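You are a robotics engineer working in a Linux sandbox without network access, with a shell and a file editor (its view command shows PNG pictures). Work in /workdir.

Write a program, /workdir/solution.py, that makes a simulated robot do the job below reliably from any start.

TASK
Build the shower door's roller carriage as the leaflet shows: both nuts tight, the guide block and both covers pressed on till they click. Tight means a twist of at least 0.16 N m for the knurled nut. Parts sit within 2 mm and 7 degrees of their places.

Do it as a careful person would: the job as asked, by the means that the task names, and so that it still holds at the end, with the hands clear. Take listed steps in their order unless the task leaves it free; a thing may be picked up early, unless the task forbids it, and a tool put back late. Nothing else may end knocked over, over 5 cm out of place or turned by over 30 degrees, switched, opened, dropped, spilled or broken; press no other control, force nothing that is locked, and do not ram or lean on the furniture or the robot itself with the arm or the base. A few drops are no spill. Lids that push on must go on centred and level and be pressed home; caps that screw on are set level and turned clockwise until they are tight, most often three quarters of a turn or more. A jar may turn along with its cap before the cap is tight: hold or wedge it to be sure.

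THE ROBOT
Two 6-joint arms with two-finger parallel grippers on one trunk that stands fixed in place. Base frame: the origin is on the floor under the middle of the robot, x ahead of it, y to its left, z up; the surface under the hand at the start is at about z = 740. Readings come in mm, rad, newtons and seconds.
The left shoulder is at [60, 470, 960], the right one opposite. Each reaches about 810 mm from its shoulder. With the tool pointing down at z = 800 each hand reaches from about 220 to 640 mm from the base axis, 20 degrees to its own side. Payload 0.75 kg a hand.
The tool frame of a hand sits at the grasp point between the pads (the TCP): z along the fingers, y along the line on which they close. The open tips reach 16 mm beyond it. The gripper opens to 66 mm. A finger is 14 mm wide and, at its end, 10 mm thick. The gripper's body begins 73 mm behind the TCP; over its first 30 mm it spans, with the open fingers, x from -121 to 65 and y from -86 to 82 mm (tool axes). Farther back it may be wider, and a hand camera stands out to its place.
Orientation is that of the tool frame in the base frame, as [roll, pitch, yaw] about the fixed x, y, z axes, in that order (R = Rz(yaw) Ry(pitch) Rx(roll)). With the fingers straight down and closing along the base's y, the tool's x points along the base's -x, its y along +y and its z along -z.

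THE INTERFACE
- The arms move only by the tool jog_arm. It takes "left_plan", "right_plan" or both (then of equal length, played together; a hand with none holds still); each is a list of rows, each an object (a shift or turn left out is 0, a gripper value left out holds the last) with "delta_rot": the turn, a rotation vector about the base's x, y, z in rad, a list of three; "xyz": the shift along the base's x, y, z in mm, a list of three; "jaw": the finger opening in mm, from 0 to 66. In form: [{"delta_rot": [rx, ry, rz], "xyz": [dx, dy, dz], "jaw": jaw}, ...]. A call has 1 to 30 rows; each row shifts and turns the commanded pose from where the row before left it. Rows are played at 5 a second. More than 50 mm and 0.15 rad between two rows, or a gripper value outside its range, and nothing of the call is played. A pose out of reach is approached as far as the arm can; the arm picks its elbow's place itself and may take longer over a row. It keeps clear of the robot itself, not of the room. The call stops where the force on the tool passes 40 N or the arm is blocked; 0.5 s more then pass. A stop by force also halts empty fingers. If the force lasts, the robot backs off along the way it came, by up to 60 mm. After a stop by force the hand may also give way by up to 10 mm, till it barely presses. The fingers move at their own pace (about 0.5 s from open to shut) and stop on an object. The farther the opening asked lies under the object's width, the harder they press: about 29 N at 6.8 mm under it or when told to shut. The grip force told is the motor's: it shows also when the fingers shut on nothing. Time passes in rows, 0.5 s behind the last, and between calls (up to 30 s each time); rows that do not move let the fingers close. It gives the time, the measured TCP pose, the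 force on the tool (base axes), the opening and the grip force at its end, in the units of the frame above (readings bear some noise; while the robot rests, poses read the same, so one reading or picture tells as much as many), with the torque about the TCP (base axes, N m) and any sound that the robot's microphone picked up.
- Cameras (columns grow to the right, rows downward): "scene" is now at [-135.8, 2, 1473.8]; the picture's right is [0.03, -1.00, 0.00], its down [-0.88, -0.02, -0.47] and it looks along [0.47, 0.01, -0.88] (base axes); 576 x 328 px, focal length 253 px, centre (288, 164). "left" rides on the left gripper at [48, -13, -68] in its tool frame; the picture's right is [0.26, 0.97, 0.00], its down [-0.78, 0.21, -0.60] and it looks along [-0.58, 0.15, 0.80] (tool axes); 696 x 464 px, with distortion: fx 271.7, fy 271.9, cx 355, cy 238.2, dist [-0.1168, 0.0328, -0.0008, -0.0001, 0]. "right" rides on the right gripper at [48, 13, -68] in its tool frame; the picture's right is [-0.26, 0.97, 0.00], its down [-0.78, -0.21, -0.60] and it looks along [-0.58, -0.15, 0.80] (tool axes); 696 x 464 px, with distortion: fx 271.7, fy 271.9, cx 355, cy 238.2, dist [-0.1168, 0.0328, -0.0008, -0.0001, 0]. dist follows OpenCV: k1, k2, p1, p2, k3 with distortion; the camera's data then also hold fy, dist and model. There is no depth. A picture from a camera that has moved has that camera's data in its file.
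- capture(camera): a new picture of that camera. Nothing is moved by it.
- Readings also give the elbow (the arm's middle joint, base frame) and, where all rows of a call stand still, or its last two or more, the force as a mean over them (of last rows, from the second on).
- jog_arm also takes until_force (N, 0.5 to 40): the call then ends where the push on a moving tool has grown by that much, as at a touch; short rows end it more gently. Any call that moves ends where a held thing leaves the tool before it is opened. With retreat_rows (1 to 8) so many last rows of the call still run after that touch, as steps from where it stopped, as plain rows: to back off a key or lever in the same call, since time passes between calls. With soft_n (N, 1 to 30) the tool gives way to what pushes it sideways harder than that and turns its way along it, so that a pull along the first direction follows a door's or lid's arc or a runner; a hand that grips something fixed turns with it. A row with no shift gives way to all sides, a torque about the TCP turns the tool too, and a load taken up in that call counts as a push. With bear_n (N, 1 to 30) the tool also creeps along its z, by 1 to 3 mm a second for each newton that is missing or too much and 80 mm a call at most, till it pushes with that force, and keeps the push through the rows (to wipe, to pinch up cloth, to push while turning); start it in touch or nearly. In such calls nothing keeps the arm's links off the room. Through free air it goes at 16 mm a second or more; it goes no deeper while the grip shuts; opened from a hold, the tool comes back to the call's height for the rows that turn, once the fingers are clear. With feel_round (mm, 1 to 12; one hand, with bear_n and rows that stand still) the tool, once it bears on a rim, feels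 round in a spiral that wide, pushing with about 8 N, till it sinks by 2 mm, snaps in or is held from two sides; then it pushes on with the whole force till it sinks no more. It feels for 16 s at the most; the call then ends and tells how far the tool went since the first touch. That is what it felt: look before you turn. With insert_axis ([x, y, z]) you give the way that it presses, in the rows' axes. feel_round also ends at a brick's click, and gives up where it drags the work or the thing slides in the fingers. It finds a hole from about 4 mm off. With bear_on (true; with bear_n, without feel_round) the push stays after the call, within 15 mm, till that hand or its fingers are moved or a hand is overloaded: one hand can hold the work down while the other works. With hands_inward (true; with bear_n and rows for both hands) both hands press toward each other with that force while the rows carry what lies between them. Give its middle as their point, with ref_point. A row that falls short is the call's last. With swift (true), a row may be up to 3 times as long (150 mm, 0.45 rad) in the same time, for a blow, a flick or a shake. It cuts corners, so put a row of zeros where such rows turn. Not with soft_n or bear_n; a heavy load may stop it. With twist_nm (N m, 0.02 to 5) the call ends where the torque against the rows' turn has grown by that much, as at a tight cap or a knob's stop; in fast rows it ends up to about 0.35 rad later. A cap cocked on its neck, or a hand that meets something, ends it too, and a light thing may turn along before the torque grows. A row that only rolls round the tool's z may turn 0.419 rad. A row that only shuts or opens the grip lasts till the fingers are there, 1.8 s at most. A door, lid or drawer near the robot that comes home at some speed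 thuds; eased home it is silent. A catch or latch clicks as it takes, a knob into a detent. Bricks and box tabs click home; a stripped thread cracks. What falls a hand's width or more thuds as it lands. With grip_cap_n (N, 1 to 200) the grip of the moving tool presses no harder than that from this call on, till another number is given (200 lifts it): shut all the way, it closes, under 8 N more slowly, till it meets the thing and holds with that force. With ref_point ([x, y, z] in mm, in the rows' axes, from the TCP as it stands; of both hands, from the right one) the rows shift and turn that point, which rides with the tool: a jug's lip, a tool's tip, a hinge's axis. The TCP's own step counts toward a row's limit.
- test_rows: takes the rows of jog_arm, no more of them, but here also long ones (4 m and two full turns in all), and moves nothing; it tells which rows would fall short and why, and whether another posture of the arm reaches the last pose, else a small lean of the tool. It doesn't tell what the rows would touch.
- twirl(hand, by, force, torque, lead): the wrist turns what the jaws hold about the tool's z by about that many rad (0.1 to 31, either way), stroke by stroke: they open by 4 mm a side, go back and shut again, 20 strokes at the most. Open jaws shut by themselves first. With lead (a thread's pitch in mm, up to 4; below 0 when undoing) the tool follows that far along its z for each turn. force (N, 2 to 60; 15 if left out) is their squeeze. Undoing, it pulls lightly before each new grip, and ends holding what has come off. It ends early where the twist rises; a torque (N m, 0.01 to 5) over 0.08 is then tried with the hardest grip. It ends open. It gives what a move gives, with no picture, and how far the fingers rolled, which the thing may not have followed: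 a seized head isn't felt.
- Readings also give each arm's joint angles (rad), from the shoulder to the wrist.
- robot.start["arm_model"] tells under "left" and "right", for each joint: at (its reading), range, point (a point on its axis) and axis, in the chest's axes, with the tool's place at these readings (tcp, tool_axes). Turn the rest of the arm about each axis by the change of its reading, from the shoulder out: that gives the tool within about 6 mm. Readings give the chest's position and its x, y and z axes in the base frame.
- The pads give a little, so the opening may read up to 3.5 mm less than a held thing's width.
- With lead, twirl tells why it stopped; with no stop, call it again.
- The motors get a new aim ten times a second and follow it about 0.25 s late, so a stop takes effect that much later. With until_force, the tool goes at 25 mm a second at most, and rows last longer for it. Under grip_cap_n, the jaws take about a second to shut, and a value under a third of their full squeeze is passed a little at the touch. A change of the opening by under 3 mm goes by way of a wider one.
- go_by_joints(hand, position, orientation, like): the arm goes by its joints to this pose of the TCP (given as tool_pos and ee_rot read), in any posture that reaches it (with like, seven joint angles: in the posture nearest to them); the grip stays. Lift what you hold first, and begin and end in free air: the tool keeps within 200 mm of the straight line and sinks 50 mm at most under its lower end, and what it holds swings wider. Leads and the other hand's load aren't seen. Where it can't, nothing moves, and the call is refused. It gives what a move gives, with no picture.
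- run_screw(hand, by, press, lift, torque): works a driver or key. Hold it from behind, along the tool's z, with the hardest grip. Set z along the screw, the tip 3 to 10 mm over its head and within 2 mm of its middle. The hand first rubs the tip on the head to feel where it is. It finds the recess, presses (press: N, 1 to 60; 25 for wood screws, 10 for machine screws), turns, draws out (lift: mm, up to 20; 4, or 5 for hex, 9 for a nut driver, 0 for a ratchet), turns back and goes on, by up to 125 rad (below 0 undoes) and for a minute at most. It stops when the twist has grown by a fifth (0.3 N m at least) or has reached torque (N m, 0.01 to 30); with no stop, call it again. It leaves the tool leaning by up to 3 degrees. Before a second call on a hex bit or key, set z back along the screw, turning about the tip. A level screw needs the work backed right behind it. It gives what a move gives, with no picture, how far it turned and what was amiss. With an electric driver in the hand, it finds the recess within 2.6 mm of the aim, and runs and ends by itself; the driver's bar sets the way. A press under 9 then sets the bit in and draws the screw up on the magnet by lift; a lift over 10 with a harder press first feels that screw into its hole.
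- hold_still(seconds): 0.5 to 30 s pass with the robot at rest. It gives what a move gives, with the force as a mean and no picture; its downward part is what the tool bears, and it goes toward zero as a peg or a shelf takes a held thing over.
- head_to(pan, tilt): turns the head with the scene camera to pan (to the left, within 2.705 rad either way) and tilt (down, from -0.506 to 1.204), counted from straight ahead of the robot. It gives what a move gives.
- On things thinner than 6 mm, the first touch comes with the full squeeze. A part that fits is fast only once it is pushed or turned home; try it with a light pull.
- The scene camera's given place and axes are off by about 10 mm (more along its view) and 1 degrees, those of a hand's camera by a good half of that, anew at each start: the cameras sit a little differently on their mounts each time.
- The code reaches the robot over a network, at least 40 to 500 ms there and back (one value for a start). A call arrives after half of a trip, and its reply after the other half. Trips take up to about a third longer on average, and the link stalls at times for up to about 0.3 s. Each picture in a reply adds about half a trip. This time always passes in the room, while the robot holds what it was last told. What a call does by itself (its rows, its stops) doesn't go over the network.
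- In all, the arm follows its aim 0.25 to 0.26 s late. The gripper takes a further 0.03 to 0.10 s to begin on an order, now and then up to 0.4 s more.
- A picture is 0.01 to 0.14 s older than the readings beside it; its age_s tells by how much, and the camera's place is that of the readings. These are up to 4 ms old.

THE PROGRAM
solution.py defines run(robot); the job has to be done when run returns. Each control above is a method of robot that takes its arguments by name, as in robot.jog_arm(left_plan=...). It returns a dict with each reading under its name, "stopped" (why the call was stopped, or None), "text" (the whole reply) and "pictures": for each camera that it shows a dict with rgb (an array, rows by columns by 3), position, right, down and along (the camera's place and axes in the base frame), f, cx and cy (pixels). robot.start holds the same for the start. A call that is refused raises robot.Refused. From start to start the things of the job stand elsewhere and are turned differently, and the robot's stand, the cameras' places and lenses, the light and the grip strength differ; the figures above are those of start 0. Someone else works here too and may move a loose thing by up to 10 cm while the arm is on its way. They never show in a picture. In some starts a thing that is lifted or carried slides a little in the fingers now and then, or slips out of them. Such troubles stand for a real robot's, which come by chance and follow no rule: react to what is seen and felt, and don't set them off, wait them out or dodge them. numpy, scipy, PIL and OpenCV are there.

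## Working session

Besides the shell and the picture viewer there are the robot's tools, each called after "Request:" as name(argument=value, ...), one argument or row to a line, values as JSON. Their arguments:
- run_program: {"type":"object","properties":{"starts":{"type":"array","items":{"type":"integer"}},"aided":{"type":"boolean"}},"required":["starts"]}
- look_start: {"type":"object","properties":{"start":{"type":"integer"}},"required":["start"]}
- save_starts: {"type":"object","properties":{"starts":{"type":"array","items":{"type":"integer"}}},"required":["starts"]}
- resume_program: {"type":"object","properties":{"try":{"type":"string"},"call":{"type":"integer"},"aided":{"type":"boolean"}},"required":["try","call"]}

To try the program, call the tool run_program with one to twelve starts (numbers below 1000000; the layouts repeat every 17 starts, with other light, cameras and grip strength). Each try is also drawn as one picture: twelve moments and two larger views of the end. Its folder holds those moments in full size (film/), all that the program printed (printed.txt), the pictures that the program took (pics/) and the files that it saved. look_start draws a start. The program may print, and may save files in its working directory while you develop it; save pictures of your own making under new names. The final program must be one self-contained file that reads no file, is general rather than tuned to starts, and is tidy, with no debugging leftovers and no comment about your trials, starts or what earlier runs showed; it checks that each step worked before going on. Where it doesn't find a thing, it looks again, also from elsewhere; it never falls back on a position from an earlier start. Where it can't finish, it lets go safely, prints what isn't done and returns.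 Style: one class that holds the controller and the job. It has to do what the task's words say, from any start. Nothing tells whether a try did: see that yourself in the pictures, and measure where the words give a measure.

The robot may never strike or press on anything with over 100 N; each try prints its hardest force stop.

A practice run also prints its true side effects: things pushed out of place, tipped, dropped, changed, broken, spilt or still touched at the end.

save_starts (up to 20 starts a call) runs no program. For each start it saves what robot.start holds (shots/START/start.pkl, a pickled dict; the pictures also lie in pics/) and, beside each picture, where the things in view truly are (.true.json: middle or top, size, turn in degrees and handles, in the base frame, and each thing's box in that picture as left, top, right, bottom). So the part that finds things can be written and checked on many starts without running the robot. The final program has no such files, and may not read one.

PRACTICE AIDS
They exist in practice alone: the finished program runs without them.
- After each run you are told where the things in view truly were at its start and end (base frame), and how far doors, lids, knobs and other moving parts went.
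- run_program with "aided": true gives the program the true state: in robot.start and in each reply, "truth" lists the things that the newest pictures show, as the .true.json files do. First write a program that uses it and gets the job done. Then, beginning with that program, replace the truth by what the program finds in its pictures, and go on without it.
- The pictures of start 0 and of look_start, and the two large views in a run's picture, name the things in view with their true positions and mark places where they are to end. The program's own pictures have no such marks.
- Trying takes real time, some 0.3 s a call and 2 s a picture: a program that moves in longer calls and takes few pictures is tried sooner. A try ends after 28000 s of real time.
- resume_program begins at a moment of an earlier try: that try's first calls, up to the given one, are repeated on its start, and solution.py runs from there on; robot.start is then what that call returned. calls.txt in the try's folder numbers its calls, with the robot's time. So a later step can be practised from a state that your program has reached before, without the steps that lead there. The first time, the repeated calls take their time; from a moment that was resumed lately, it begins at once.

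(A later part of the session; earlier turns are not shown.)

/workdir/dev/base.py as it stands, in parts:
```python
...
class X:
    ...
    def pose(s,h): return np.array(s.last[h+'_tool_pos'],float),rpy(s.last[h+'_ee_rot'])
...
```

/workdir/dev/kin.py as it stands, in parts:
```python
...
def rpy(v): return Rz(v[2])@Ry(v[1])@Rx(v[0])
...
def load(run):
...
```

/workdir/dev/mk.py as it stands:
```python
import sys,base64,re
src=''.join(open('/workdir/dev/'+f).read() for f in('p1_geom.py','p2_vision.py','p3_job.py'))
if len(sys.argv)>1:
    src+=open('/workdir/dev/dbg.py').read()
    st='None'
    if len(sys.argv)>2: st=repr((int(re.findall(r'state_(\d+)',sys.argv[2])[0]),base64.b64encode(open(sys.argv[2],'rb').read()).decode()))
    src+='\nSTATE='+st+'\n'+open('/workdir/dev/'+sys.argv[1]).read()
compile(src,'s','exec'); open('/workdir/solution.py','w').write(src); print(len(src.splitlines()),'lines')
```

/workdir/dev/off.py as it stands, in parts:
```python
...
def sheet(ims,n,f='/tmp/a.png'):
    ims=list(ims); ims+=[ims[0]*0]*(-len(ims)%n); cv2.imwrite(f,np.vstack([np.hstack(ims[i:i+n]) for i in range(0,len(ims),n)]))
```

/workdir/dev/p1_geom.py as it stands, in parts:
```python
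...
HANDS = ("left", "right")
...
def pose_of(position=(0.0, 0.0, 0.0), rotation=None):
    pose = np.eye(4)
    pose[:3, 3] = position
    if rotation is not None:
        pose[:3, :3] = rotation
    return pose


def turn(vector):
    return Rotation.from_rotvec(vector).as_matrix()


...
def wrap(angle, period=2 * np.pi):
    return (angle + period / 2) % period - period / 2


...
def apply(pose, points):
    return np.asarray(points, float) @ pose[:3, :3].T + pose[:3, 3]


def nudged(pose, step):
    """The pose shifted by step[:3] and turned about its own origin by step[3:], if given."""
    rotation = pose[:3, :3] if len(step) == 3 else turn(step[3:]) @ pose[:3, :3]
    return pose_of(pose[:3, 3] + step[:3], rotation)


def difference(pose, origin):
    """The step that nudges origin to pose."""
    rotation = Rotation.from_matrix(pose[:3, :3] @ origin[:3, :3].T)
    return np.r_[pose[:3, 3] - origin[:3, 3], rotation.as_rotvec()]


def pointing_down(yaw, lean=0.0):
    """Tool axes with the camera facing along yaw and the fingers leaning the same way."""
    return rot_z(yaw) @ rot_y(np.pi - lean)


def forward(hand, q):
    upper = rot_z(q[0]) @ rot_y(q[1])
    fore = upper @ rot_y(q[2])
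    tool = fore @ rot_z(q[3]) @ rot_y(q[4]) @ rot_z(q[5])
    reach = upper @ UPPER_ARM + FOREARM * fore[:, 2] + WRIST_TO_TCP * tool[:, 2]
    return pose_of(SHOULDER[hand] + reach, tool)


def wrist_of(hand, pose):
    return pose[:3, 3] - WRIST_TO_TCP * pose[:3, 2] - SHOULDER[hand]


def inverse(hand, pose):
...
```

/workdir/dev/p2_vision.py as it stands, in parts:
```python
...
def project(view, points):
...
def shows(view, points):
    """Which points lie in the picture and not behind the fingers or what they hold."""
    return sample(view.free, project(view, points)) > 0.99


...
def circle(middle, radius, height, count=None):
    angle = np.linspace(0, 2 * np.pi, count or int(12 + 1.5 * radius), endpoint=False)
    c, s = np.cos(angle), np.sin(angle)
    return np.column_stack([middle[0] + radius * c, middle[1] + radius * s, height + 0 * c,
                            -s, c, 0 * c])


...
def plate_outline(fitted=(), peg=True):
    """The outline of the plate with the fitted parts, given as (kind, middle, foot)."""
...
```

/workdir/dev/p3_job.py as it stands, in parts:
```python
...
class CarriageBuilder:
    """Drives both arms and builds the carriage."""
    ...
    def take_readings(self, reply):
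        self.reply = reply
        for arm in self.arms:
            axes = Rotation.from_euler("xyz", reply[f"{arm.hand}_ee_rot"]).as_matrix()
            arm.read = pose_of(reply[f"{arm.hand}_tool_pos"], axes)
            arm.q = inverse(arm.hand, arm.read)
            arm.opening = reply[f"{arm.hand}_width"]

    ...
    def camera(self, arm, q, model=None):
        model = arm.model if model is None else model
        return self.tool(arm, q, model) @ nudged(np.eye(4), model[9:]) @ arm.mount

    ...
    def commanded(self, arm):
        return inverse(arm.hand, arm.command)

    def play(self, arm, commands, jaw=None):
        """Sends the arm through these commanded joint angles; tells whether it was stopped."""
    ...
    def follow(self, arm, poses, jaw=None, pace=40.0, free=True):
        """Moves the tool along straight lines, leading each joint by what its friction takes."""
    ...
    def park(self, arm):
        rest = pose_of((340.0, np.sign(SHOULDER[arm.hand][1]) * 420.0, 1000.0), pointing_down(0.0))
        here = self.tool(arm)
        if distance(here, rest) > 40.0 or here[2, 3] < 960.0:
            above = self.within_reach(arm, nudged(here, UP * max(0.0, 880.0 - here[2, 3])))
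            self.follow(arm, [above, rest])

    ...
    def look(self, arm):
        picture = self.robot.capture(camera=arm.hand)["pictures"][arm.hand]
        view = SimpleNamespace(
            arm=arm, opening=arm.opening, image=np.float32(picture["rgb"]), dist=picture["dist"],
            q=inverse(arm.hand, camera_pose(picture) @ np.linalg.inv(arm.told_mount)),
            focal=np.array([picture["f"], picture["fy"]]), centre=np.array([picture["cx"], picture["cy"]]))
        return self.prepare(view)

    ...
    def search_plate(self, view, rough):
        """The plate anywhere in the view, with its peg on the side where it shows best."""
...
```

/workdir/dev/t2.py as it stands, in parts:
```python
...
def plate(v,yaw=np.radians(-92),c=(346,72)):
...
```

```bash
cd /workdir/dev; export OMP_NUM_THREADS=1 OPENBLAS_NUM_THREADS=1
cat >> off.py <<'E'
exec(open('/workdir/dev/p3_job.py').read())
def rd(d,h): return pose_of(d[h+'_tool_pos'],kin.rpy(d[h+'_ee_rot']))
def gaps(run,s):
    log=pickle.load(open(f'/workdir/runs/{run}/log.pkl','rb')); st=pickle.load(open(f'/workdir/shots/{s}/start.pkl','rb'))
    cmd={h:rd(st,h) for h in HANDS}; out=[]
    for d in log:
        if d['call']!='jog_arm': continue
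        for h in HANDS:
            if h+'_plan' in d['args']:
                U=[inverse(h,cmd[h])]
                for r in d['args'][h+'_plan']: cmd[h]=nudged(cmd[h],np.r_[r.get('xyz',[0,0,0]),r.get('delta_rot',[0,0,0])]); U.append(inverse(h,cmd[h]))
                out.append(SimpleNamespace(h=h,n=d['n'],U=np.array(U),q=inverse(h,rd(d,h)),d=d))
    return out
E
python3 - <<'E'
from off import *
np.set_printoptions(precision=0)
for g in gaps('007_start1',1): print(g.n,g.h[0],len(g.U)-1,'last',(g.U[-1]-g.U[-2])*1e3,'gap',(g.U[-1]-g.q)*1e3,'r %.0f'%np.linalg.norm(wrist_of(g.h,rd(g.d,g.h))[:2]))
E
```

```text
1 r 12 last [-125.  -35.   30.    0.   16. -125.] gap [ -3. -10.  31. -18. -23.   5.] r 281
2 l 5 last [-21. -15.  88.  -0. -75. -21.] gap [-10. -11.   7.   1. -11. -14.] r 256
4 l 5 last [  37.   93. -114.   -0.   27.   37.] gap [  2.  17. -21.   2.  12.  -1.] r 371
6 l 4 last [ 17.  63. -84.  35. -57.   0.] gap [ -2.   7. -10.  13.  -5.  -8.] r 430
8 l 7 last [ -52.   96. -170.    9.   80.  -45.] gap [ -5.  11. -25.   5.  16.  -7.] r 538
10 l 4 last [-33. -43.  67. -59.  35. -22.] gap [ -3. -39.   5. -10.  11.  -2.] r 506
12 l 5 last [-63. -58.  82.  -3. -28. -62.] gap [ -6. -29.  -3.  -9.   6.  -4.] r 424
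14 l 11 last [128.  -9. -18.   0.  28. 128.] gap [ -2. -19.  -9.   9.   2.  -7.] r 282
15 r 5 last [120.  32.  48.  -5. -76. 121.] gap [ 12.  48.  15. -14. -35.  13.] r 252
17 r 5 last [ -36.   96. -117.   -2.   21.  -37.] gap [  3.  28. -13. -18.  -4.  15.] r 372
19 r 4 last [-16.  61. -83. -38. -61.  -0.] gap [  6.  26. -16. -23. -12.  21.] r 428
21 r 7 last [  52.   97. -173.   -9.   82.   44.] gap [  4.  31. -44. -15.  19.  10.] r 537
23 r 4 last [ 32. -43.  63.  58.  39.  22.] gap [ -1. -20.  -8.   4.  17.   4.] r 503
25 r 5 last [ 62. -56.  80.   3. -27.  61.] gap [  1. -19.  11.   6.  -9.   4.] r 427
27 r 11 last [   4.  104. -183.    0.   80. -107.] gap [  8.  25. -33. -20.   5.   4.] r 579
29 r 10 last [ -1.   9.  -2.   0. -10. 112.] gap [  1.  45. -68.   3.  36.   4.] r 584
31 r 8 last [ -14.    3.   39.   26.   43. -106.] gap [  3.  35. -37. -10.  21.  -3.] r 586
33 r 11 last [  -1.  -20.   44.    3.  -79. -104.] gap [  7. -43.  21. -27. -39.  11.] r 538
35 r 8 last [  11.   57. -111.  -25.   81.  -78.] gap [ 11. -21.  52. -23. -56.  -0.] r 591
37 r 8 last [  -0.   -2.   -0.    0.   -4. -118.] gap [   6.  -81.  114.  -15. -100.   -9.] r 589
39 r 25 last [-66. -20.   0.   0.  17.  53.] gap [  8.  -5.  25. -19. -22.  17.] r 269
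40 l 11 last [ -44.  106. -134.    3.   31.   49.] gap [-12.  16. -33.  13.  19.  -8.] r 483
42 l 10 last [  4.   7.   0.  -0.  -4. 107.] gap [ -5.   3.   3.  20. -11. -11.] r 490
44 l 7 last [ -11.   54.  -98.   15.   80. -113.] gap [ -9.   4. -14.  15.   7. -11.] r 561
46 l 9 last [  -2.  -46.   85.   10.  -95. -113.] gap [ -3. -31.   1.   4.  -2.  -7.] r 416
48 l 7 last [ 15.  41. -75. -30.  68. -67.] gap [  7.  10. -22. -11.  16.   3.] r 495
50 l 7 last [   1.    5.  -13.   -2.   10. -115.] gap [  8.   8. -18. -18.   6.   2.] r 506
52 l 30 last [  2.  -1.   3.   0.   0. 119.] gap [ -4. -48.  17.  14. -27.  -6.] r 496
```

```bash
cd /workdir/dev; export OMP_NUM_THREADS=1 OPENBLAS_NUM_THREADS=1
python3 - <<'E'
from off import *
G={g.n:g for g in gaps('007_start1',1)}
for n in (29,35,37): print(G[n].d['text'][:330].replace('\n',' | '),'\n', rd(G[n].d,'right')[:3,3], forward('right',G[n].U[-1])[:3,3], np.linalg.norm(wrist_of('right',forward('right',G[n].U[-1]))),np.linalg.norm(wrist_of('right',rd(G[n].d,'right'))))
print([k for k in G[29].d])
np.set_printoptions(precision=1)
for run,s in (('007_start1',1),('007_start5',5),('007_start0',0),('007_start12',12)):
  for h in HANDS:
    A=np.array([np.r_[wrist_of(h,forward(h,g.U[-1]))-wrist_of(h,forward(h,g.q)),difference(forward(h,g.U[-1]),forward(h,g.q))*[1,1,1,1e3,1e3,1e3]] for g in gaps(run,s) if g.h==h]); print(run,h,A.mean(0),A.std(0))
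E
head -c 1500 ../runs/007_start1/calls.txt
```

```text
clock: 63.5 | left_tool_pos: [340.9, 418.8, 1012.8] | left_ee_rot: [-3.12, 0.024, 3.14] | left_contact_force: [2.2, -0.2, 0.2] | left_moment: [0.0, -0.01, 0.01] | left_width: 66.1 | left_grip_force: 0.0 | left_joint angles: [0.168, -0.246, 0.0, 1.995, 0.017, 1.367, 0.162] | left_elbow: [48.1, 473.9, 1262.9] | right_tool_pos: [332.7, 57.1, 844.9] |  
 [332.7  57.1 844.9] [332.98  59.96 839.05] 594.7802131594078 590.4943162018227
clock: 76.4 | left_tool_pos: [340.9, 418.9, 1013.2] | left_ee_rot: [-3.121, 0.026, 3.138] | left_contact_force: [1.9, -0.5, 0.2] | left_moment: [-0.01, 0.03, 0.0] | left_width: 66.1 | left_grip_force: 0.0 | left_joint angles: [0.168, -0.248, 0.0, 1.995, 0.017, 1.367, 0.162] | left_elbow: [42.8, 473.8, 1266.3] | right_tool_pos: [340.5, 38.4, 846.8 
 [340.5  38.4 846.8] [340.2   41.43 843.01] 594.6403595826223 597.462884078524
clock: 80.5 | left_tool_pos: [340.9, 418.9, 1013.3] | left_ee_rot: [-3.121, 0.028, 3.138] | left_contact_force: [2.4, -0.6, -0.1] | left_moment: [-0.02, -0.01, -0.01] | left_width: 66.1 | left_grip_force: 0.2 | left_joint angles: [0.168, -0.248, 0.0, 1.995, 0.017, 1.367, 0.162] | left_elbow: [42.8, 473.8, 1266.3] | right_tool_pos: [339.7, 38.1, 8 
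 [339.7  38.1 863.4] [341.16  42.09 876.46] 591.318877362438 597.8877336278834
['stopped', 'text', 'clock', 'left_tool_pos', 'left_ee_rot', 'left_contact_force', 'left_moment', 'left_width', 'left_grip_force', 'left_joint angles', 'left_elbow', 'right_tool_pos', 'right_ee_rot', 'right_contact_force', 'right_moment', 'right_width', 'right_grip_force', 'right_joint angles', 'right_elbow', "right joints allow a turn about the tool's z of", 'chest position', 'chest axes', 'head pan, tilt', 'truth', 'n', 'call', 'args', 'tag']
007_start1 left [ -1.3  -0.5   5.4   0.8  -1.9   5.5  -6.8 -10.5   1.6] [ 3.8  3.2  7.1  2.4  1.7  7.1 15.3 14.7  4.7]
007_start1 right [ -1.2   1.4  -1.6   1.    1.   -1.5  -1.6 -10.9  -0.4] [ 4.1  3.8  9.3  2.6  2.5  9.4 22.2 19.3  6.4]
007_start5 left [ -0.9  -0.4   4.1   1.5  -1.4   4.2  -5.4 -11.8   0.1] [ 4.3  2.9  8.   2.3  1.2  8.  14.8 18.2  4. ]
007_start5 right [ -0.6   2.3  -0.6   1.8   1.6  -0.6  -2.8 -11.6  -1.2] [ 4.1  2.9  6.2  3.   2.1  6.3 15.6 16.1  5.9]
007_start0 left [ -1.5  -2.    0.7   1.6  -1.9   0.8   0.3 -15.6   0. ] [ 4.5  2.3  7.8  2.5  2.   8.1 16.2 15.4  5.2]
007_start0 right [ 0.7 -0.8  3.6  2.2  1.1  3.9  9.8 -7.6  0.5] [ 3.7  2.9  7.   3.1  2.1  7.1 15.  16.   3.6]
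007_start12 left [ -0.6  -3.2   4.2   2.3  -4.1   4.3  -4.6 -14.3   1.1] [ 3.9  3.7  7.4  2.4  2.6  7.5 17.1 11.   5.1]
007_start12 right [ -0.4   1.6   2.7   2.3   2.7   2.9   5.5 -13.7   2.1] [ 4.   3.8  7.3  3.4  2.3  7.3 20.2 14.2  6.5]
1 3.1 s jog_arm
2 5.0 s jog_arm
3 5.2 s capture
4 7.3 s jog_arm
5 7.6 s capture
6 9.4 s jog_arm
7 9.7 s capture
8 12.1 s jog_arm
9 12.4 s capture
10 14.2 s jog_arm
11 14.5 s capture
12 16.5 s jog_arm
13 16.8 s capture
14 23.3 s jog_arm
15 25.1 s jog_arm
16 25.4 s capture
17 27.3 s jog_arm
18 27.6 s capture
19 29.4 s jog_arm
20 29.6 s capture
21 32.0 s jog_arm
22 32.3 s capture
23 34.1 s jog_arm
24 34.4 s capture
25 36.4 s jog_arm
26 36.7 s capture
27 58.8 s jog_arm
28 59.1 s capture
29 63.5 s jog_arm
30 63.7 s capture
31 67.6 s jog_arm
32 67.9 s capture
33 72.3 s jog_arm
34 72.5 s capture
35 76.4 s jog_arm
36 76.7 s capture
37 80.5 s jog_arm
38 80.8 s capture
39 88.3 s jog_arm
40 91.3 s jog_arm
41 91.6 s capture
42 95.9 s jog_arm
43 96.2 s capture
44 99.8 s jog_arm
45 100.1 s capture
46 104.6 s jog_arm
47 104.8 s capture
48 109.1 s jog_arm
49 109.3 s capture
50 113.0 s jog_arm
51 113.3 s capture
52 121.8 s jog_arm
53 122.0 s capture
```

```bash
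cd /workdir/dev; export OMP_NUM_THREADS=1 OPENBLAS_NUM_THREADS=1
python3 - <<'E'
from off import *
np.set_printoptions(precision=3)
G={g.n:g for g in gaps('007_start1',1)}
for n in (33,35,37): 
    g=G[n]; print(n,g.q,g.d['right_joint angles'],g.d['right_contact_force'],g.d['right_moment'],[l for l in g.d['text'].splitlines() if not l.startswith(('left_','right_','clock','chest','head'))]); 
    if n>33: print(np.c_[g.U,[np.linalg.norm(wrist_of('right',forward('right',u))) for u in g.U]])
np.set_printoptions(precision=1)
for run,s in (('007_start5',5),('007_start0',0),('007_start12',12)):
  for g in gaps(run,s):
    a,b=[np.linalg.norm(wrist_of(g.h,forward(g.h,x))) for x in(g.U[-1],g.q)]
    if a>575: print(s,g.n,g.h[0],'%.1f %.1f'%(a,b),(g.U[-1]-g.U[-2])*1e3,(g.U[-1]-g.q)*1e3)
E
```

```text
33 [ 0.985  0.778  1.113  0.22   1.102 -0.58 ] [0.984, 0.78, 0.0, 1.112, 0.22, 1.101, -0.581] [11.6, 18.0, -2.4] [-0.26, 0.1, 0.05] ["right joints allow a turn about the tool's z of: [3.665, -2.443]"]
35 [ 1.043  1.063  0.532  0.069  1.6   -1.046] [1.042, 1.066, 0.0, 0.529, 0.07, 1.602, -1.047] [-12.7, -21.5, -0.5] [0.3, -0.05, -0.02] ["right joints allow a turn about the tool's z of: [4.014, -1.92]"]
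[[  0.992   0.736   1.135   0.194   1.064  -0.569 540.58 ]
 [  0.992   0.736   1.092   0.194   1.11   -0.569 546.356]
 [  0.992   0.735   1.076   0.194   1.136  -0.569 548.421]
 [  1.001   0.825   1.011   0.17    1.196  -0.651 556.441]
 [  1.011   0.86    0.943   0.145   1.258  -0.732 564.347]
 [  1.021   0.897   0.869   0.121   1.322  -0.811 572.129]
 [  1.032   0.939   0.787   0.096   1.39   -0.89  579.78 ]
 [  1.043   0.986   0.695   0.071   1.462  -0.968 587.292]
 [  1.054   1.043   0.584   0.046   1.544  -1.046 594.64 ]]
37 [ 1.047  1.039  0.524  0.061  1.624 -1.743] [1.047, 1.04, 0.0, 0.522, 0.059, 1.623, -1.744] [10.9, 17.8, 1.2] [-0.23, 0.19, 0.05] ["right joints allow a turn about the tool's z of: [4.712, -1.222]"]
[[  1.054   1.043   0.584   0.046   1.544  -1.046 594.64 ]
 [  1.054   1.03    0.584   0.046   1.544  -1.046 594.64 ]
 [  1.054   0.973   0.638   0.046   1.549  -1.046 591.319]
 [  1.054   0.971   0.638   0.046   1.545  -1.162 591.319]
 [  1.054   0.968   0.638   0.046   1.541  -1.28  591.319]
 [  1.054   0.965   0.638   0.046   1.537  -1.398 591.319]
 [  1.054   0.963   0.638   0.046   1.533  -1.516 591.319]
 [  1.053   0.96    0.638   0.046   1.528  -1.634 591.319]
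 [  1.053   0.958   0.638   0.046   1.524  -1.752 591.319]]
5 27 r 595.3 593.8 [ -10.4  117.  -206.2   -0.    89.9 -114.8] [  3.   15.4 -27.2 -18.3   5.    5.3]
5 29 r 592.9 589.1 [ -2.    6.   -0.    2.8  -2.1 111. ] [ -2.   38.2 -57.    1.3  30.7   6.7]
5 31 r 594.8 591.1 [  0.    8.4   0.    0.  -15.    0. ] [  3.   34.1 -58.9 -10.2  25.9  -0.5]
5 33 r 593.5 593.5 [  -0.     0.     2.8    0.   -62.7 -105.4] [  6.  -16.8   0.4 -22.  -31.4   8.1]
5 35 r 593.4 595.6 [ 10.4   0.    3.4 -20.8  27.9 -85.6] [ 11.4 -18.2  37.7 -27.2 -36.3   1.9]
5 37 r 593.5 599.2 [   1.4   -3.5    6.9   -3.5   -4.7 -117.2] [  7.6 -54.2 108.4 -13.6 -98.5  -0.6]
5 44 l 593.9 593.3 [ -11.2   32.9  -62.    18.5   63.2 -109.8] [ -9.7   6.  -10.5  20.4   1.9  -4.9]
5 48 l 576.7 573.3 [  13.6   68.8 -134.1  -28.2  101.   -76. ] [  4.6  19.5 -35.7  -8.8  21.2   0.1]
5 50 l 590.1 590.1 [   1.    15.5  -32.7   -2.4   20.1 -116.1] [  6.7  -0.6   0.8 -17.8  -6.4   3.4]
5 52 l 575.2 580.6 [  2.1  -2.5   4.9  -0.   -2.6 119.4] [ -5.9 -68.7  59.4  14.3 -59.5   4.5]
0 42 l 593.5 594.0 [ -32.8  192.9 -330.6    0.   139.6   52.4] [ -9.1   3.4   8.3  24.3 -20.5  -0.4]
0 44 l 591.8 595.4 [  4.4   4.8   0.   -0.   -0.  116.7] [ -6.  -22.9  59.8  22.5 -65.2  -0.2]
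0 46 l 591.7 593.9 [  -6.4   -0.     3.3   15.5   26.5 -105. ] [-14.8 -31.7  34.9  27.  -36.9 -11.8]
0 48 l 588.1 586.5 [  -2.7   -1.7    9.7    3.7  -68.1 -106.6] [ -8.4 -21.5 -21.3  23.5   2.5 -18.5]
0 50 l 593.5 588.8 [  8.8   6.7 -14.2 -17.5  48.6 -89.1] [  2.9  26.9 -71.2   0.3  39.5  -3.5]
0 52 l 594.4 591.8 [   0.7    2.6  -11.    -0.    14.1 -116.7] [  3.4  27.5 -42.5  -9.4  20.2  -1.1]
12 31 r 594.7 590.7 [  -9.9   79.6 -146.1   16.7  108.3 -116.4] [  0.2  32.3 -63.1  -9.   32.6  -9.5]
12 44 l 595.1 592.7 [  0.    7.5  -0.    0.  -21.    0. ] [-10.4  21.1 -40.2  20.    4.5  -3.6]
```

```bash
cd /workdir/dev; export OMP_NUM_THREADS=1 OPENBLAS_NUM_THREADS=1
python3 - <<'E'
from off import *
for s in range(0,17,2):
    d=pickle.load(open(f'../shots/{s}/start.pkl','rb')); print(s,[(d[h+'_tool_pos'],d[h+'_ee_rot']) for h in HANDS])
E
cat > e2.py <<'E'
class Dbg(CarriageBuilder): pass
def main(b):
    rng=np.random.default_rng(0); b.park(b.arms[1]); arm=b.arms[0]; rec=[]
    def goto(pose):
        b.take_readings(b.robot.go_by_joints(hand=arm.hand,position=list(pose[:3,3]),orientation=list(Rotation.from_matrix(pose[:3,:3]).as_euler('xyz')),like=b.reply['left_joint angles']))
        arm.command=pose; print('goto',difference(arm.read,pose)*[1,1,1,1e3,1e3,1e3],b.reply['clock'])
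    def wander(tag,n):
        for i in range(n):
            a=rng.uniform(-1.1,-.3); r=rng.uniform(330,585) if i%2 else rng.uniform(560,585); r=min(r,440/np.cos(a))
            p=pose_of((60+r*np.cos(a),470+r*np.sin(a),rng.uniform(830,860)),pointing_down(a+rng.uniform(-2,2)))
            u=inverse('left',p); s=rng.choice([-1,1],6); s[2]=s[2]
            b.play(arm,[b.commanded(arm)+(u-s*.07-b.commanded(arm))*k/4 for k in range(1,5)]+[u-s*.07,u-s*.035,u])
            rec.append((tag,arm.command,arm.q,s))
    goto(pose_of((350,250,900),pointing_down(0.)))
    wander('a',16)
    b.follow(arm,[pose_of((300,400,860),pointing_down(0.)),pose_of((300,400,790),pointing_down(0.))],jaw=0)
    before=arm.command
    b.take_readings(b.robot.jog_arm(left_plan=[{'xyz':[0,0,-8]}]*12,until_force=12)); print(b.reply['stopped'],arm.read[:3,3],before[:3,3],b.reply['left_contact_force'])
    arm.command=arm.read; b.follow(arm,[pose_of((300,400,860),pointing_down(0.))],free=False)
    wander('b',12)
    goto(nudged(arm.read,np.array([0,0,1.])))
    wander('c',12)
    pickle.dump(rec,open('rec.pkl','wb'))
E
python3 mk.py e2.py
```

```text
0 [([289.4, -9.3, 983.4], [3.128, -0.007, 3.141]), ([368.0, -363.5, 1059.6], [-3.14, -0.007, -3.14])]
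2 [([391.0, 148.4, 976.9], [3.133, -0.009, 3.14]), ([315.1, -162.0, 1048.0], [-3.133, -0.007, -3.14])]
4 [([400.4, 292.2, 1060.5], [3.135, -0.007, -3.141]), ([341.1, -94.0, 978.9], [-3.133, -0.007, -3.139])]
6 [([415.4, 338.2, 1001.0], [3.136, -0.011, 3.14]), ([289.7, 5.5, 1039.0], [-3.129, -0.005, -3.14])]
8 [([318.7, 155.5, 1049.5], [3.131, -0.007, 3.14]), ([344.1, -83.7, 1009.2], [-3.131, -0.009, -3.14])]
10 [([377.1, 315.7, 973.1], [3.138, -0.009, 3.141]), ([344.7, -80.3, 983.6], [-3.131, -0.006, 3.141])]
12 [([264.4, 119.8, 1075.9], [3.129, -0.007, 3.141]), ([318.1, -156.7, 1080.1], [-3.133, -0.009, -3.139])]
14 [([346.5, 72.5, 1038.6], [3.131, -0.005, -3.141]), ([339.9, -244.0, 1051.2], [-3.135, -0.009, 3.14])]
16 [([356.8, 219.2, 1074.4], [3.135, -0.005, -3.141]), ([275.2, -91.1, 1071.6], [-3.129, -0.007, 3.14])]
949 lines
```

Request:
run_program(
  starts=[1,3,8],
)

```text
start 1: the program ran to its end; ended at 189 s after 51 calls; force stops 0; side effects: none; picture: runs/008_start1/film.png
truly, at the start (base frame, mm): carriage plate middle [346.0, 72.0, 768.0], turned -92.0 degrees; spacer ring middle [368.0, 197.0, 745.0], turned -56.0 degrees; ball bearing middle [330.0, 288.0, 747.0], turned -4.0 degrees; grooved wheel middle [423.0, 309.0, 749.0], turned 89.0 degrees; spacer ring middle [452.0, -120.0, 745.0], turned -106.0 degrees; ball bearing middle [279.0, -164.0, 747.0], turned -153.0 degrees; grooved wheel middle [449.0, -24.0, 749.0], turned 105.0 degrees; knurled nut middle [341.0, -85.0, 747.0], turned 151.0 degrees; axle cover middle [267.0, 123.0, 750.0], turned 144.0 degrees; knurled nut middle [424.0, 165.0, 747.0], turned -2.0 degrees; axle cover middle [484.0, 162.0, 750.0], turned 137.0 degrees; guide block middle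 [339.0, -249.0, 753.0], turned -110.0 degrees; leaflet middle [697.0, 54.0, 873.0], turned -96.0 degrees
truly, at the end (base frame, mm): carriage plate middle [346.0, 72.0, 768.0], turned -92.0 degrees; spacer ring middle [368.0, 197.0, 745.0], turned -56.0 degrees; ball bearing middle [330.0, 288.0, 747.0], turned -4.0 degrees; grooved wheel middle [423.0, 309.0, 749.0], turned 89.0 degrees; spacer ring middle [452.0, -120.0, 745.0], turned -106.0 degrees; ball bearing middle [279.0, -164.0, 747.0], turned -153.0 degrees; grooved wheel middle [449.0, -24.0, 749.0], turned 105.0 degrees; knurled nut middle [341.0, -85.0, 747.0], turned 151.0 degrees; axle cover middle [267.0, 123.0, 750.0], turned 144.0 degrees; knurled nut middle [424.0, 165.0, 747.0], turned -2.0 degrees; axle cover middle [484.0, 162.0, 750.0], turned 137.0 degrees; guide block middle [339.0, -249.0, 753.0], turned -110.0 degrees; leaflet middle [697.0, 54.0, 873.0], turned -96.0 degrees
goto [ 0.3   1.9   1.2   0.59 -0.   -0.41] 4.5
[21] STOPPED stopped in row 6 (left hand): the force on the tool changed by as much as was asked; the commanded pose now lies on the row's line, as far along as the tool got
stopped in row 6 (left hand): the force on the tool changed by as much as was asked; the commanded pose now lies on the row's line, as far along as the tool got [301.4 399.6 756.8] [300.44 400.65 788.2 ] [-2.1, 0.1, -0.6]
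goto [-0.5   0.4  -1.    2.58 -1.53 -2.08] 130.9
calls 51 cpu 0

start 3: the program ran to its end; ended at 187 s after 51 calls; force stops 0; side effects: none; picture: runs/008_start3/film.png
truly, at the start (base frame, mm): carriage plate middle [289.0, 36.0, 768.0], turned 87.0 degrees; spacer ring middle [326.0, -105.0, 745.0], turned 110.0 degrees; ball bearing middle [398.0, 236.0, 747.0], turned -157.0 degrees; grooved wheel middle [486.0, 34.0, 749.0], turned -107.0 degrees; spacer ring middle [246.0, -219.0, 745.0], turned -92.0 degrees; ball bearing middle [504.0, -216.0, 747.0], turned -32.0 degrees; grooved wheel middle [480.0, -304.0, 749.0], turned 86.0 degrees; knurled nut middle [383.0, -99.0, 747.0], turned 11.0 degrees; axle cover middle [388.0, 162.0, 750.0], turned 167.0 degrees; knurled nut middle [341.0, 249.0, 747.0], turned -79.0 degrees; axle cover middle [400.0, -177.0, 750.0], turned -103.0 degrees; guide block middle [501.0, -65.0, 753.0], turned -43.0 degrees; leaflet middle [675.0, -136.0, 873.0], turned -95.0 degrees
truly, at the end (base frame, mm): carriage plate middle [289.0, 36.0, 768.0], turned 87.0 degrees; ball bearing middle [398.0, 236.0, 747.0], turned -157.0 degrees; grooved wheel middle [486.0, 34.0, 749.0], turned -107.0 degrees; ball bearing middle [504.0, -216.0, 747.0], turned -32.0 degrees; grooved wheel middle [480.0, -304.0, 749.0], turned 86.0 degrees; knurled nut middle [383.0, -99.0, 747.0], turned 11.0 degrees; axle cover middle [388.0, 162.0, 750.0], turned 167.0 degrees; knurled nut middle [341.0, 249.0, 747.0], turned -79.0 degrees; axle cover middle [400.0, -177.0, 750.0], turned -103.0 degrees; guide block middle [501.0, -65.0, 753.0], turned -43.0 degrees; leaflet middle [675.0, -136.0, 873.0],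 turned -95.0 degrees
goto [ -2.9    0.6  -12.    24.5   28.08   6.25] 4.1
[21] STOPPED stopped in row 6 (left hand): the force on the tool changed by as much as was asked; the commanded pose now lies on the row's line, as far along as the tool got
stopped in row 6 (left hand): the force on the tool changed by as much as was asked; the commanded pose now lies on the row's line, as far along as the tool got [300.8 399.5 756.5] [300.44 400.65 788.2 ] [-1.8, -0.2, 2.4]
goto [-1.5   0.6  -1.8   2.39  2.07 -3.03] 129.2
calls 51 cpu 0

start 8: the program ran to its end; ended at 183 s after 51 calls; force stops 0; side effects: none; picture: runs/008_start8/film.png
truly, at the start (base frame, mm): carriage plate middle [475.0, 91.0, 768.0], turned 177.0 degrees; spacer ring middle [592.0, 189.0, 745.0], turned 155.0 degrees; ball bearing middle [417.0, -68.0, 747.0], turned -8.0 degrees; grooved wheel middle [505.0, 192.0, 749.0], turned 109.0 degrees; spacer ring middle [420.0, -6.0, 745.0], turned 168.0 degrees; ball bearing middle [540.0, -273.0, 747.0], turned 120.0 degrees; grooved wheel middle [443.0, -186.0, 749.0], turned 110.0 degrees; knurled nut middle [481.0, -56.0, 747.0], turned 50.0 degrees; axle cover middle [646.0, 126.0, 750.0], turned 21.0 degrees; knurled nut middle [330.0, 8.0, 747.0], turned -66.0 degrees; axle cover middle [339.0, 199.0, 750.0], turned -95.0 degrees; guide block middle [570.0, -90.0, 753.0], turned -176.0 degrees
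truly, at the end (base frame, mm): carriage plate middle [475.0, 91.0, 768.0], turned 177.0 degrees; spacer ring middle [592.0, 189.0, 745.0], turned 155.0 degrees; ball bearing middle [417.0, -68.0, 747.0], turned -8.0 degrees; grooved wheel middle [505.0, 192.0, 749.0], turned 109.0 degrees; spacer ring middle [420.0, -6.0, 745.0], turned 168.0 degrees; ball bearing middle [540.0, -273.0, 747.0], turned 120.0 degrees; grooved wheel middle [443.0, -186.0, 749.0], turned 110.0 degrees; knurled nut middle [481.0, -56.0, 747.0], turned 50.0 degrees; axle cover middle [646.0, 126.0, 750.0], turned 21.0 degrees; knurled nut middle [330.0, 8.0, 747.0], turned -66.0 degrees; axle cover middle [339.0, 199.0, 750.0], turned -95.0 degrees; guide block middle [570.0, -90.0, 753.0], turned -176.0 degrees; leaflet middle [821.0, 137.0, 873.0], turned -88.0 degrees
goto [-1.6  -0.5  -6.4  13.58 19.01  1.46] 4.3
[21] STOPPED stopped in row 6 (left hand): the force on the tool changed by as much as was asked; the commanded pose now lies on the row's line, as far along as the tool got
stopped in row 6 (left hand): the force on the tool changed by as much as was asked; the commanded pose now lies on the row's line, as far along as the tool got [303.8 399.5 755.8] [300.44 400.65 788.2 ] [-2.6, 0.0, 3.1]
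goto [-0.3   0.2  -0.9   1.73 -1.01 -3.06] 126.0
calls 51 cpu 0
```

```bash
cd /workdir/dev; export OMP_NUM_THREADS=1 OPENBLAS_NUM_THREADS=1
cat > t10.py <<'E'
from off import *
np.set_printoptions(precision=1)
for s in(1,3,8):
    rec=pickle.load(open(f'../runs/008_start{s}/rec.pkl','rb'))
    def res(x,full=False):
        r=[]
        for tag,c,q,sg in rec:
            o=x[18:].reshape(3,6)['abc'.index(tag)]
            ct=pose_of(c[:3,3]+o[:3],c[:3,:3]@turn(o[3:]/1e3))
            rr=np.hypot(*wrist_of('left',forward('left',q))[:2])/500-1
            r.append((inverse('left',ct)-q)*1e3-x[:6]-sg*x[6:12]-x[12:18]*rr*np.array([0,1,1,0,1,0]))
        return np.array(r) if full else np.r_[np.ravel(r)/3,x[18:24]/[1,1,1,1,1,1]*.5,x[12:18]*.01]
    o=least_squares(res,np.zeros(36),loss='soft_l1'); x=o.x
    print(s,'centre',x[:6],'half',x[6:12],'slope',x[12:18]); print(x[18:].reshape(3,6)); R=res(x,True); print('sd',R.std(0))
    if s==3:
        for (tag,c,q,sg),r in list(zip(rec,R))[:16]: print(tag,'%.0f'%np.hypot(*wrist_of('left',forward('left',q))[:2]),sg,(inverse('left',c)-q)*1e3,'%.1f'%q[5])
E
python3 t10.py
```

```text
1 centre [ -0.4 -34.8  13.1  -0.4 -11.3  -2.1] half [ 4.4 22.5  8.4  3.3  7.5  4.1] slope [  0.  -47.3  27.    0.   -4.2  -0. ]
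[[ -3.    0.6   0.4   2.3  -1.7   0. ]
 [  2.    1.2   1.7  10.1 -16.1  -4.9]
 [ -3.    1.3  -0.8  -1.5   0.9  -1. ]]
sd [3.  5.4 8.8 3.1 4.9 3.7]
3 centre [ -2.6 -29.2  -6.9  -0.4   4.2  -3.7] half [ 2.7 22.1  6.9  3.7  6.8  3.8] slope [  0.  -16.3 -14.6  -0.    4.9  -0. ]
[[ -1.3  -1.5   3.    1.9  -0.2  -0. ]
 [  2.2  -1.2   4.7   4.5 -13.5  -1.9]
 [ -1.6  -1.1   1.5   2.1   0.7   0.8]]
sd [2.  2.9 3.7 2.3 2.7 3.1]
a 530 [-1  1  1  1  1  1] [-0.5 -5.7  1.   1.3  8.1  8.7] 1.9
a 471 [ 1 -1 -1  1  1 -1] [  1.7 -43.7  -9.4   3.6   1.   -5.9] -1.3
a 508 [-1 -1 -1 -1 -1 -1] [  0.  -46.4 -12.4  -3.   -7.6  -1.4] -0.2
a 503 [ 1 -1 -1  1  1  1] [  3.8 -46.9 -12.4   5.6   3.6   4.3] -0.5
a 521 [ 1 -1  1  1  1  1] [  3.6 -49.7   4.2   7.9   3.4   2.4] 0.4
a 459 [ 1 -1  1  1 -1 -1] [  5.8 -45.7   7.9   1.7  -8.2  -2.7] -1.7
a 546 [-1 -1  1  1 -1 -1] [ -4.1 -47.3  -1.    6.5  -2.4  -7.3] -1.6
a 487 [-1 -1  1 -1  1 -1] [ -0.9 -38.4  -5.5  -4.9  11.5  -4. ] -1.5
a 584 [ 1 -1  1 -1  1 -1] [  3.7 -54.3   7.5  -4.1  -2.2  -3.8] 1.8
a 404 [ 1  1 -1 -1  1 -1] [  2.6   3.7 -12.5   0.3  -0.3  -6.5] 1.2
a 533 [-1 -1 -1 -1  1  1] [  0.8 -40.  -19.2  -5.    5.7   8. ] -1.8
a 461 [-1 -1 -1  1 -1  1] [ -2.6 -36.6 -15.    6.4  -8.    5.9] -1.0
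a 582 [-1 -1 -1  1  1  1] [ -0.6 -52.  -11.7   2.2   6.7   3.9] -1.7
a 331 [ 1  1 -1 -1  1  1] [  6.7   6.  -13.1  -7.8   3.2   6.3] -1.9
a 474 [ 1  1 -1  1  1 -1] [  4.2  -2.1 -11.    2.7   2.4  -8.1] 1.1
a 442 [ 1  1 -1  1  1 -1] [ 4.6 -2.7 -6.4  2.  -3.4 -4.2] 1.8
8 centre [ -1.9 -45.4 -20.4  -0.9  34.5  -2.5] half [ 2.3 21.4  6.6  2.8  6.7  5.2] slope [ -0.    5.   -9.   -0.  -22.9  -0. ]
[[ -1.5  -1.3  14.6   1.    1.6  -0. ]
 [  2.9  -1.5  16.1   6.9 -15.5  -1.8]
 [ -1.4   0.4  13.4   2.2   0.7  -0.6]]
sd [2.8 4.3 7.3 2.6 5.5 3.4]
```

```bash
cd /workdir/dev; export OMP_NUM_THREADS=1 OPENBLAS_NUM_THREADS=1
cat >> off.py <<'E'
def loadb(run,n=None):
    f=sorted(glob.glob(f'/workdir/runs/{run}/state_*.pkl'),key=lambda f:int(f.split('_')[-1][:-4]))[0] if n is None else f'/workdir/runs/{run}/state_{n}.pkl'
    b=CarriageBuilder.__new__(CarriageBuilder); vars(b).update(pickle.load(open(f,'rb'))); return b
E
python3 - <<'E'
from off import *
for run in('007_start0','007_start1','007_start12'):
    b=loadb(run); print(run)
    for s in b.sightings:
        if s.thing.kind=='plate':
            c=b.camera(s.arm,s.q); p=c@s.pose; d=difference(p,b.plate.pose); d[5]=wrap(d[5],np.pi)
            print(s.arm.hand[0],'%.1f'%s.miss,d*[1,1,1,57,57,57],'sd',np.sqrt(np.diag(np.linalg.inv(s.information)))*[1,1,1,57,57,57],'dist %.0f'%np.linalg.norm(s.pose[:3,3]),s.q[3:])
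E
ls ../runs/007_start12/pics | head -50 | tr '\n' ' '
```

```text
007_start0
r 5.2 [ 1.68 -0.25 -1.32  0.39 -0.74  0.06] sd [0.4  0.48 0.78 0.25 0.24 0.23] dist 232 [ 0.01  1.15 -0.  ]
r 1.8 [ 0.13 -0.19 -1.11 -0.04 -0.19  0.03] sd [0.4  0.44 0.67 0.25 0.24 0.23] dist 186 [0.09 1.35 0.32]
r 2.3 [-0.46 -0.25  0.76  0.29 -0.33  0.04] sd [0.4  0.45 0.71 0.27 0.26 0.23] dist 202 [ 0.2   0.64 -0.62]
r 1.4 [-0.32 -0.31  0.06 -0.07  0.05 -0.18] sd [0.4  0.44 0.68 0.24 0.25 0.23] dist 188 [ 0.02  0.99 -1.01]
r 1.2 [-0.04 -0.34  0.55 -0.06 -0.    0.03] sd [0.4  0.46 0.71 0.24 0.24 0.24] dist 204 [ 0.    1.04 -1.7 ]
r 6.3 [ 0.33  0.46 -0.95  1.08 -0.86 -0.36] sd [0.4  0.46 0.7  0.24 0.24 0.24] dist 200 [-0.03  1.01  1.73]
l 3.7 [-0.55 -0.37  0.87  0.77 -0.03 -0.18] sd [0.41 0.41 0.91 0.27 0.25 0.24] dist 244 [-0.01  1.61 -0.01]
l 5.8 [ 0.44  1.28  2.81 -0.92  0.58  0.07] sd [0.45 0.41 0.79 0.29 0.27 0.24] dist 210 [-0.04  1.63  1.03]
l 7.8 [-1.09  4.15  2.7   0.47  0.72 -0.49] sd [0.41 0.47 0.81 0.25 0.25 0.24] dist 232 [0.05 1.81 0.41]
l 3.0 [ 0.04  0.21  0.2   0.56 -0.47  0.03] sd [0.4  0.45 0.71 0.25 0.23 0.24] dist 194 [ 0.08  1.25 -0.44]
l 6.6 [-0.18  1.89  0.15  1.16 -0.45  0.25] sd [0.46 0.43 0.74 0.25 0.24 0.24] dist 212 [-0.02  1.5  -0.99]
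l 4.5 [ 0.31  0.66 -0.06  0.1  -0.99  0.37] sd [0.47 0.51 0.67 0.24 0.24 0.23] dist 213 [-0.01  1.56 -1.69]
007_start1
r 14.4 [ 1.84 -0.48 -4.41  0.02 -3.37  0.05] sd [0.41 0.46 0.81 0.26 0.25 0.24] dist 238 [0.02 1.59 0.  ]
r 4.0 [0.19 0.08 0.21 0.36 0.89 0.19] sd [0.4  0.45 0.67 0.25 0.25 0.23] dist 186 [-0.01  1.44  1.01]
r 4.0 [-0.41 -0.14 -0.14  0.04  0.93  0.29] sd [0.45 0.41 0.8  0.27 0.26 0.24] dist 205 [0.17 1.74 0.38]
r 3.3 [-0.27  0.19  0.04 -0.01  0.78 -0.01] sd [0.4  0.43 0.7  0.24 0.24 0.24] dist 195 [ 0.22  1.1  -0.58]
r 2.6 [ 0.1   0.12 -0.38  0.58 -0.05 -0.19] sd [0.41 0.42 0.71 0.24 0.24 0.23] dist 195 [ 0.07  1.59 -1.05]
r 3.2 [ 0.38 -0.14 -0.18  0.72  0.07 -0.04] sd [0.42 0.45 0.71 0.25 0.24 0.24] dist 206 [ 0.06  1.61 -1.74]
l 2.4 [ 0.12  0.17  0.04 -0.    0.56  0.04] sd [0.4  0.49 0.73 0.24 0.24 0.23] dist 222 [-0.    1.24 -0.01]
l 2.2 [ 0.36 -0.21  0.49 -0.14  0.41 -0.04] sd [0.4  0.45 0.68 0.24 0.24 0.23] dist 191 [0.07 1.65 0.27]
l 4.3 [-0.84 -0.06  0.59 -0.04  0.95  0.18] sd [0.4  0.45 0.69 0.24 0.25 0.23] dist 195 [ 0.17  0.8  -0.68]
l 2.3 [-0.11  0.22 -0.05  0.12  0.55 -0.02] sd [0.4  0.45 0.68 0.25 0.24 0.23] dist 193 [-0.   1.2 -1.1]
l 1.7 [-0.41  0.1  -0.11 -0.04  0.33 -0.06] sd [0.4  0.46 0.71 0.24 0.24 0.23] dist 201 [-0.    1.26 -1.8 ]
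l 1.5 [ 0.06 -0.01  0.25 -0.29  0.2  -0.04] sd [0.4  0.45 0.68 0.24 0.24 0.23] dist 193 [-0.03  1.24  1.66]
007_start12
r 1.2 [ 0.17 -0.18 -0.56  0.08 -0.14  0.06] sd [0.4  0.46 0.8  0.25 0.25 0.23] dist 236 [0.02 1.3  0.  ]
r 2.5 [ 0.57 -0.12  0.05 -0.05 -0.47 -0.13] sd [0.4  0.45 0.68 0.24 0.24 0.23] dist 190 [-0.06  1.24  1.01]
r 1.3 [ 0.06  0.33 -0.01  0.12 -0.16  0.17] sd [0.4  0.44 0.68 0.24 0.24 0.23] dist 188 [0.05 1.75 0.3 ]
r 2.2 [-0.61 -0.21  0.55 -0.28  0.2   0.03] sd [0.4  0.45 0.71 0.24 0.24 0.23] dist 200 [ 0.12  0.89 -0.66]
r 8.6 [ 0.68  1.14 -1.69  1.95 -0.52  0.31] sd [0.4  0.45 0.7  0.26 0.25 0.24] dist 192 [-0.04  1.29 -1.07]
r 5.8 [ 1.16  0.65 -0.23  0.8  -0.92  0.01] sd [0.4  0.45 0.69 0.24 0.24 0.23] dist 194 [-0.06  1.3  -1.77]
l 7.0 [ 0.84 -0.89 -0.38  0.93 -1.31 -0.17] sd [0.41 0.46 0.78 0.25 0.24 0.24] dist 230 [-0.01  1.28 -0.02]
l 8.7 [ 0.4   0.73 -0.37  1.12 -1.81 -0.31] sd [0.4  0.45 0.67 0.25 0.25 0.24] dist 186 [0.01 1.32 0.97]
l 12.3 [ 0.56 -0.71 -1.29  2.43 -1.61  0.48] sd [0.4  0.43 0.7  0.25 0.24 0.23] dist 193 [0.1  1.76 0.32]
l 4.0 [-0.54  0.54 -0.21  0.22 -0.79 -0.2 ] sd [0.4  0.45 0.71 0.24 0.24 0.24] dist 199 [ 0.17  0.88 -0.58]
l 3.4 [-0.3  -0.36  0.09 -0.23 -0.69 -0.25] sd [0.4  0.44 0.68 0.24 0.24 0.23] dist 192 [ 0.02  1.28 -1.05]
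l 2.0 [-0.27 -0.13 -0.03  0.14 -0.41  0.01] sd [0.4  0.45 0.71 0.24 0.25 0.23] dist 203 [ 0.02  1.32 -1.74]
000_left.json 000_left.png 000_right.json 000_right.png 000_scene.json 000_scene.png 004_left.json 004_left.png 006_left.json 006_left.png 008_left.json 008_left.png 011_left.json 011_left.png 013_left.json 013_left.png 015_left.json 015_left.png 019_right.json 019_right.png 021_right.json 021_right.png 024_right.json 024_right.png 026_right.json 026_right.png 028_right.json 028_right.png 031_right.json 031_right.png 034_right.json 034_right.png 036_right.json 036_right.png 039_right.json 039_right.png 041_right.json 041_right.png 044_right.json 044_right.png 046_right.json 046_right.png 050_left.json 050_left.png 053_left.json 053_left.png 055_left.json 055_left.png 058_left.json 058_left.png 
```

```bash
cd /workdir/dev; export OMP_NUM_THREADS=1 OPENBLAS_NUM_THREADS=1
cat >> off.py <<'E'
def caps(run):
    log=pickle.load(open(f'/workdir/runs/{run}/log.pkl','rb')); fs=[f for f in sorted(glob.glob(f'/workdir/runs/{run}/pics/*.png'),key=lambda f:int(f.split('/')[-1].split('_')[0])) if not f.split('/')[-1].startswith('000')]
    out={}; last=None; C=[d for d in log if d['call']=='capture']; fs=fs[len(fs)-len(C):]
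    for d in log:
        if d['call']=='capture': out[d['n']]=SimpleNamespace(file=fs[len(out)],hand=d['args']['camera'],read=last,tag=d['tag'],truth=d.get('truth'))
        elif 'left_width' in d: last=d
    return out
def loadview(b,c):
    j=json.load(open(c.file[:-4]+'.json')); j['rgb']=cv2.imread(c.file)[...,::-1]; j['dist']=np.array(j['dist'])
    b.robot=SimpleNamespace(capture=lambda camera:{'pictures':{camera:j}}); arm=b.arms[HANDS.index(c.hand)]
    arm.opening=c.read[c.hand+'_width']; v=b.look(arm); arm.q=v.q; return v
def crop(v,items,centre,half,size=330):
    u=project(v,centre); s=half*272/np.linalg.norm(v.pose[:3,3]-centre); z=size/(2*s)
    M=np.array([[z,0,size/2-z*u[0]],[0,z,size/2-z*u[1]]]); im=cv2.warpAffine(np.clip(v.image[...,::-1],0,255).astype(np.uint8),M,(size,size),flags=cv2.INTER_CUBIC)
    for outline,pose,col in items:
        P=apply(pose,outline(apply(np.linalg.inv(pose),v.pose[:3,3]))[:,:3])
        for p in project(v,P)[shows(v,P)]: cv2.circle(im,tuple(np.round(M@np.r_[p,1]).astype(int)),1,col,-1)
    return im
E
python3 - <<'E'
from off import *
ims=[]
for run,ks in(('007_start1',[12]),('007_start12',[16,19,20]),('007_start0',[17,20])):
    b=loadb(run); C=list(caps(run).values())
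    for k in ks:
        v=loadview(b,C[k]); f=b.search_plate(v,True); print(f.match,f.seen,f.sure,np.degrees(np.arccos(f.pose[2,2])))
        ims.append(crop(v,[(plate_outline(),f.pose,(0,0,255))],apply(f.pose,[0,0,20]),105,460))
sheet(ims,3)
E
```

```text
0.8976744186046511 1.0 1.0 0.6930310439352154
0.6699507389162561 0.9530516431924883 0.75 2.0559286458361634
0.6530612244897959 0.9032258064516129 0.8 2.029330702902441
0.6912442396313364 1.0 0.9 1.4588906649477593
0.6132075471698113 0.9769585253456221 0.6 0.3386814179064477
0.6771653543307087 0.5990566037735849 0.15 1.0980931451666094
```

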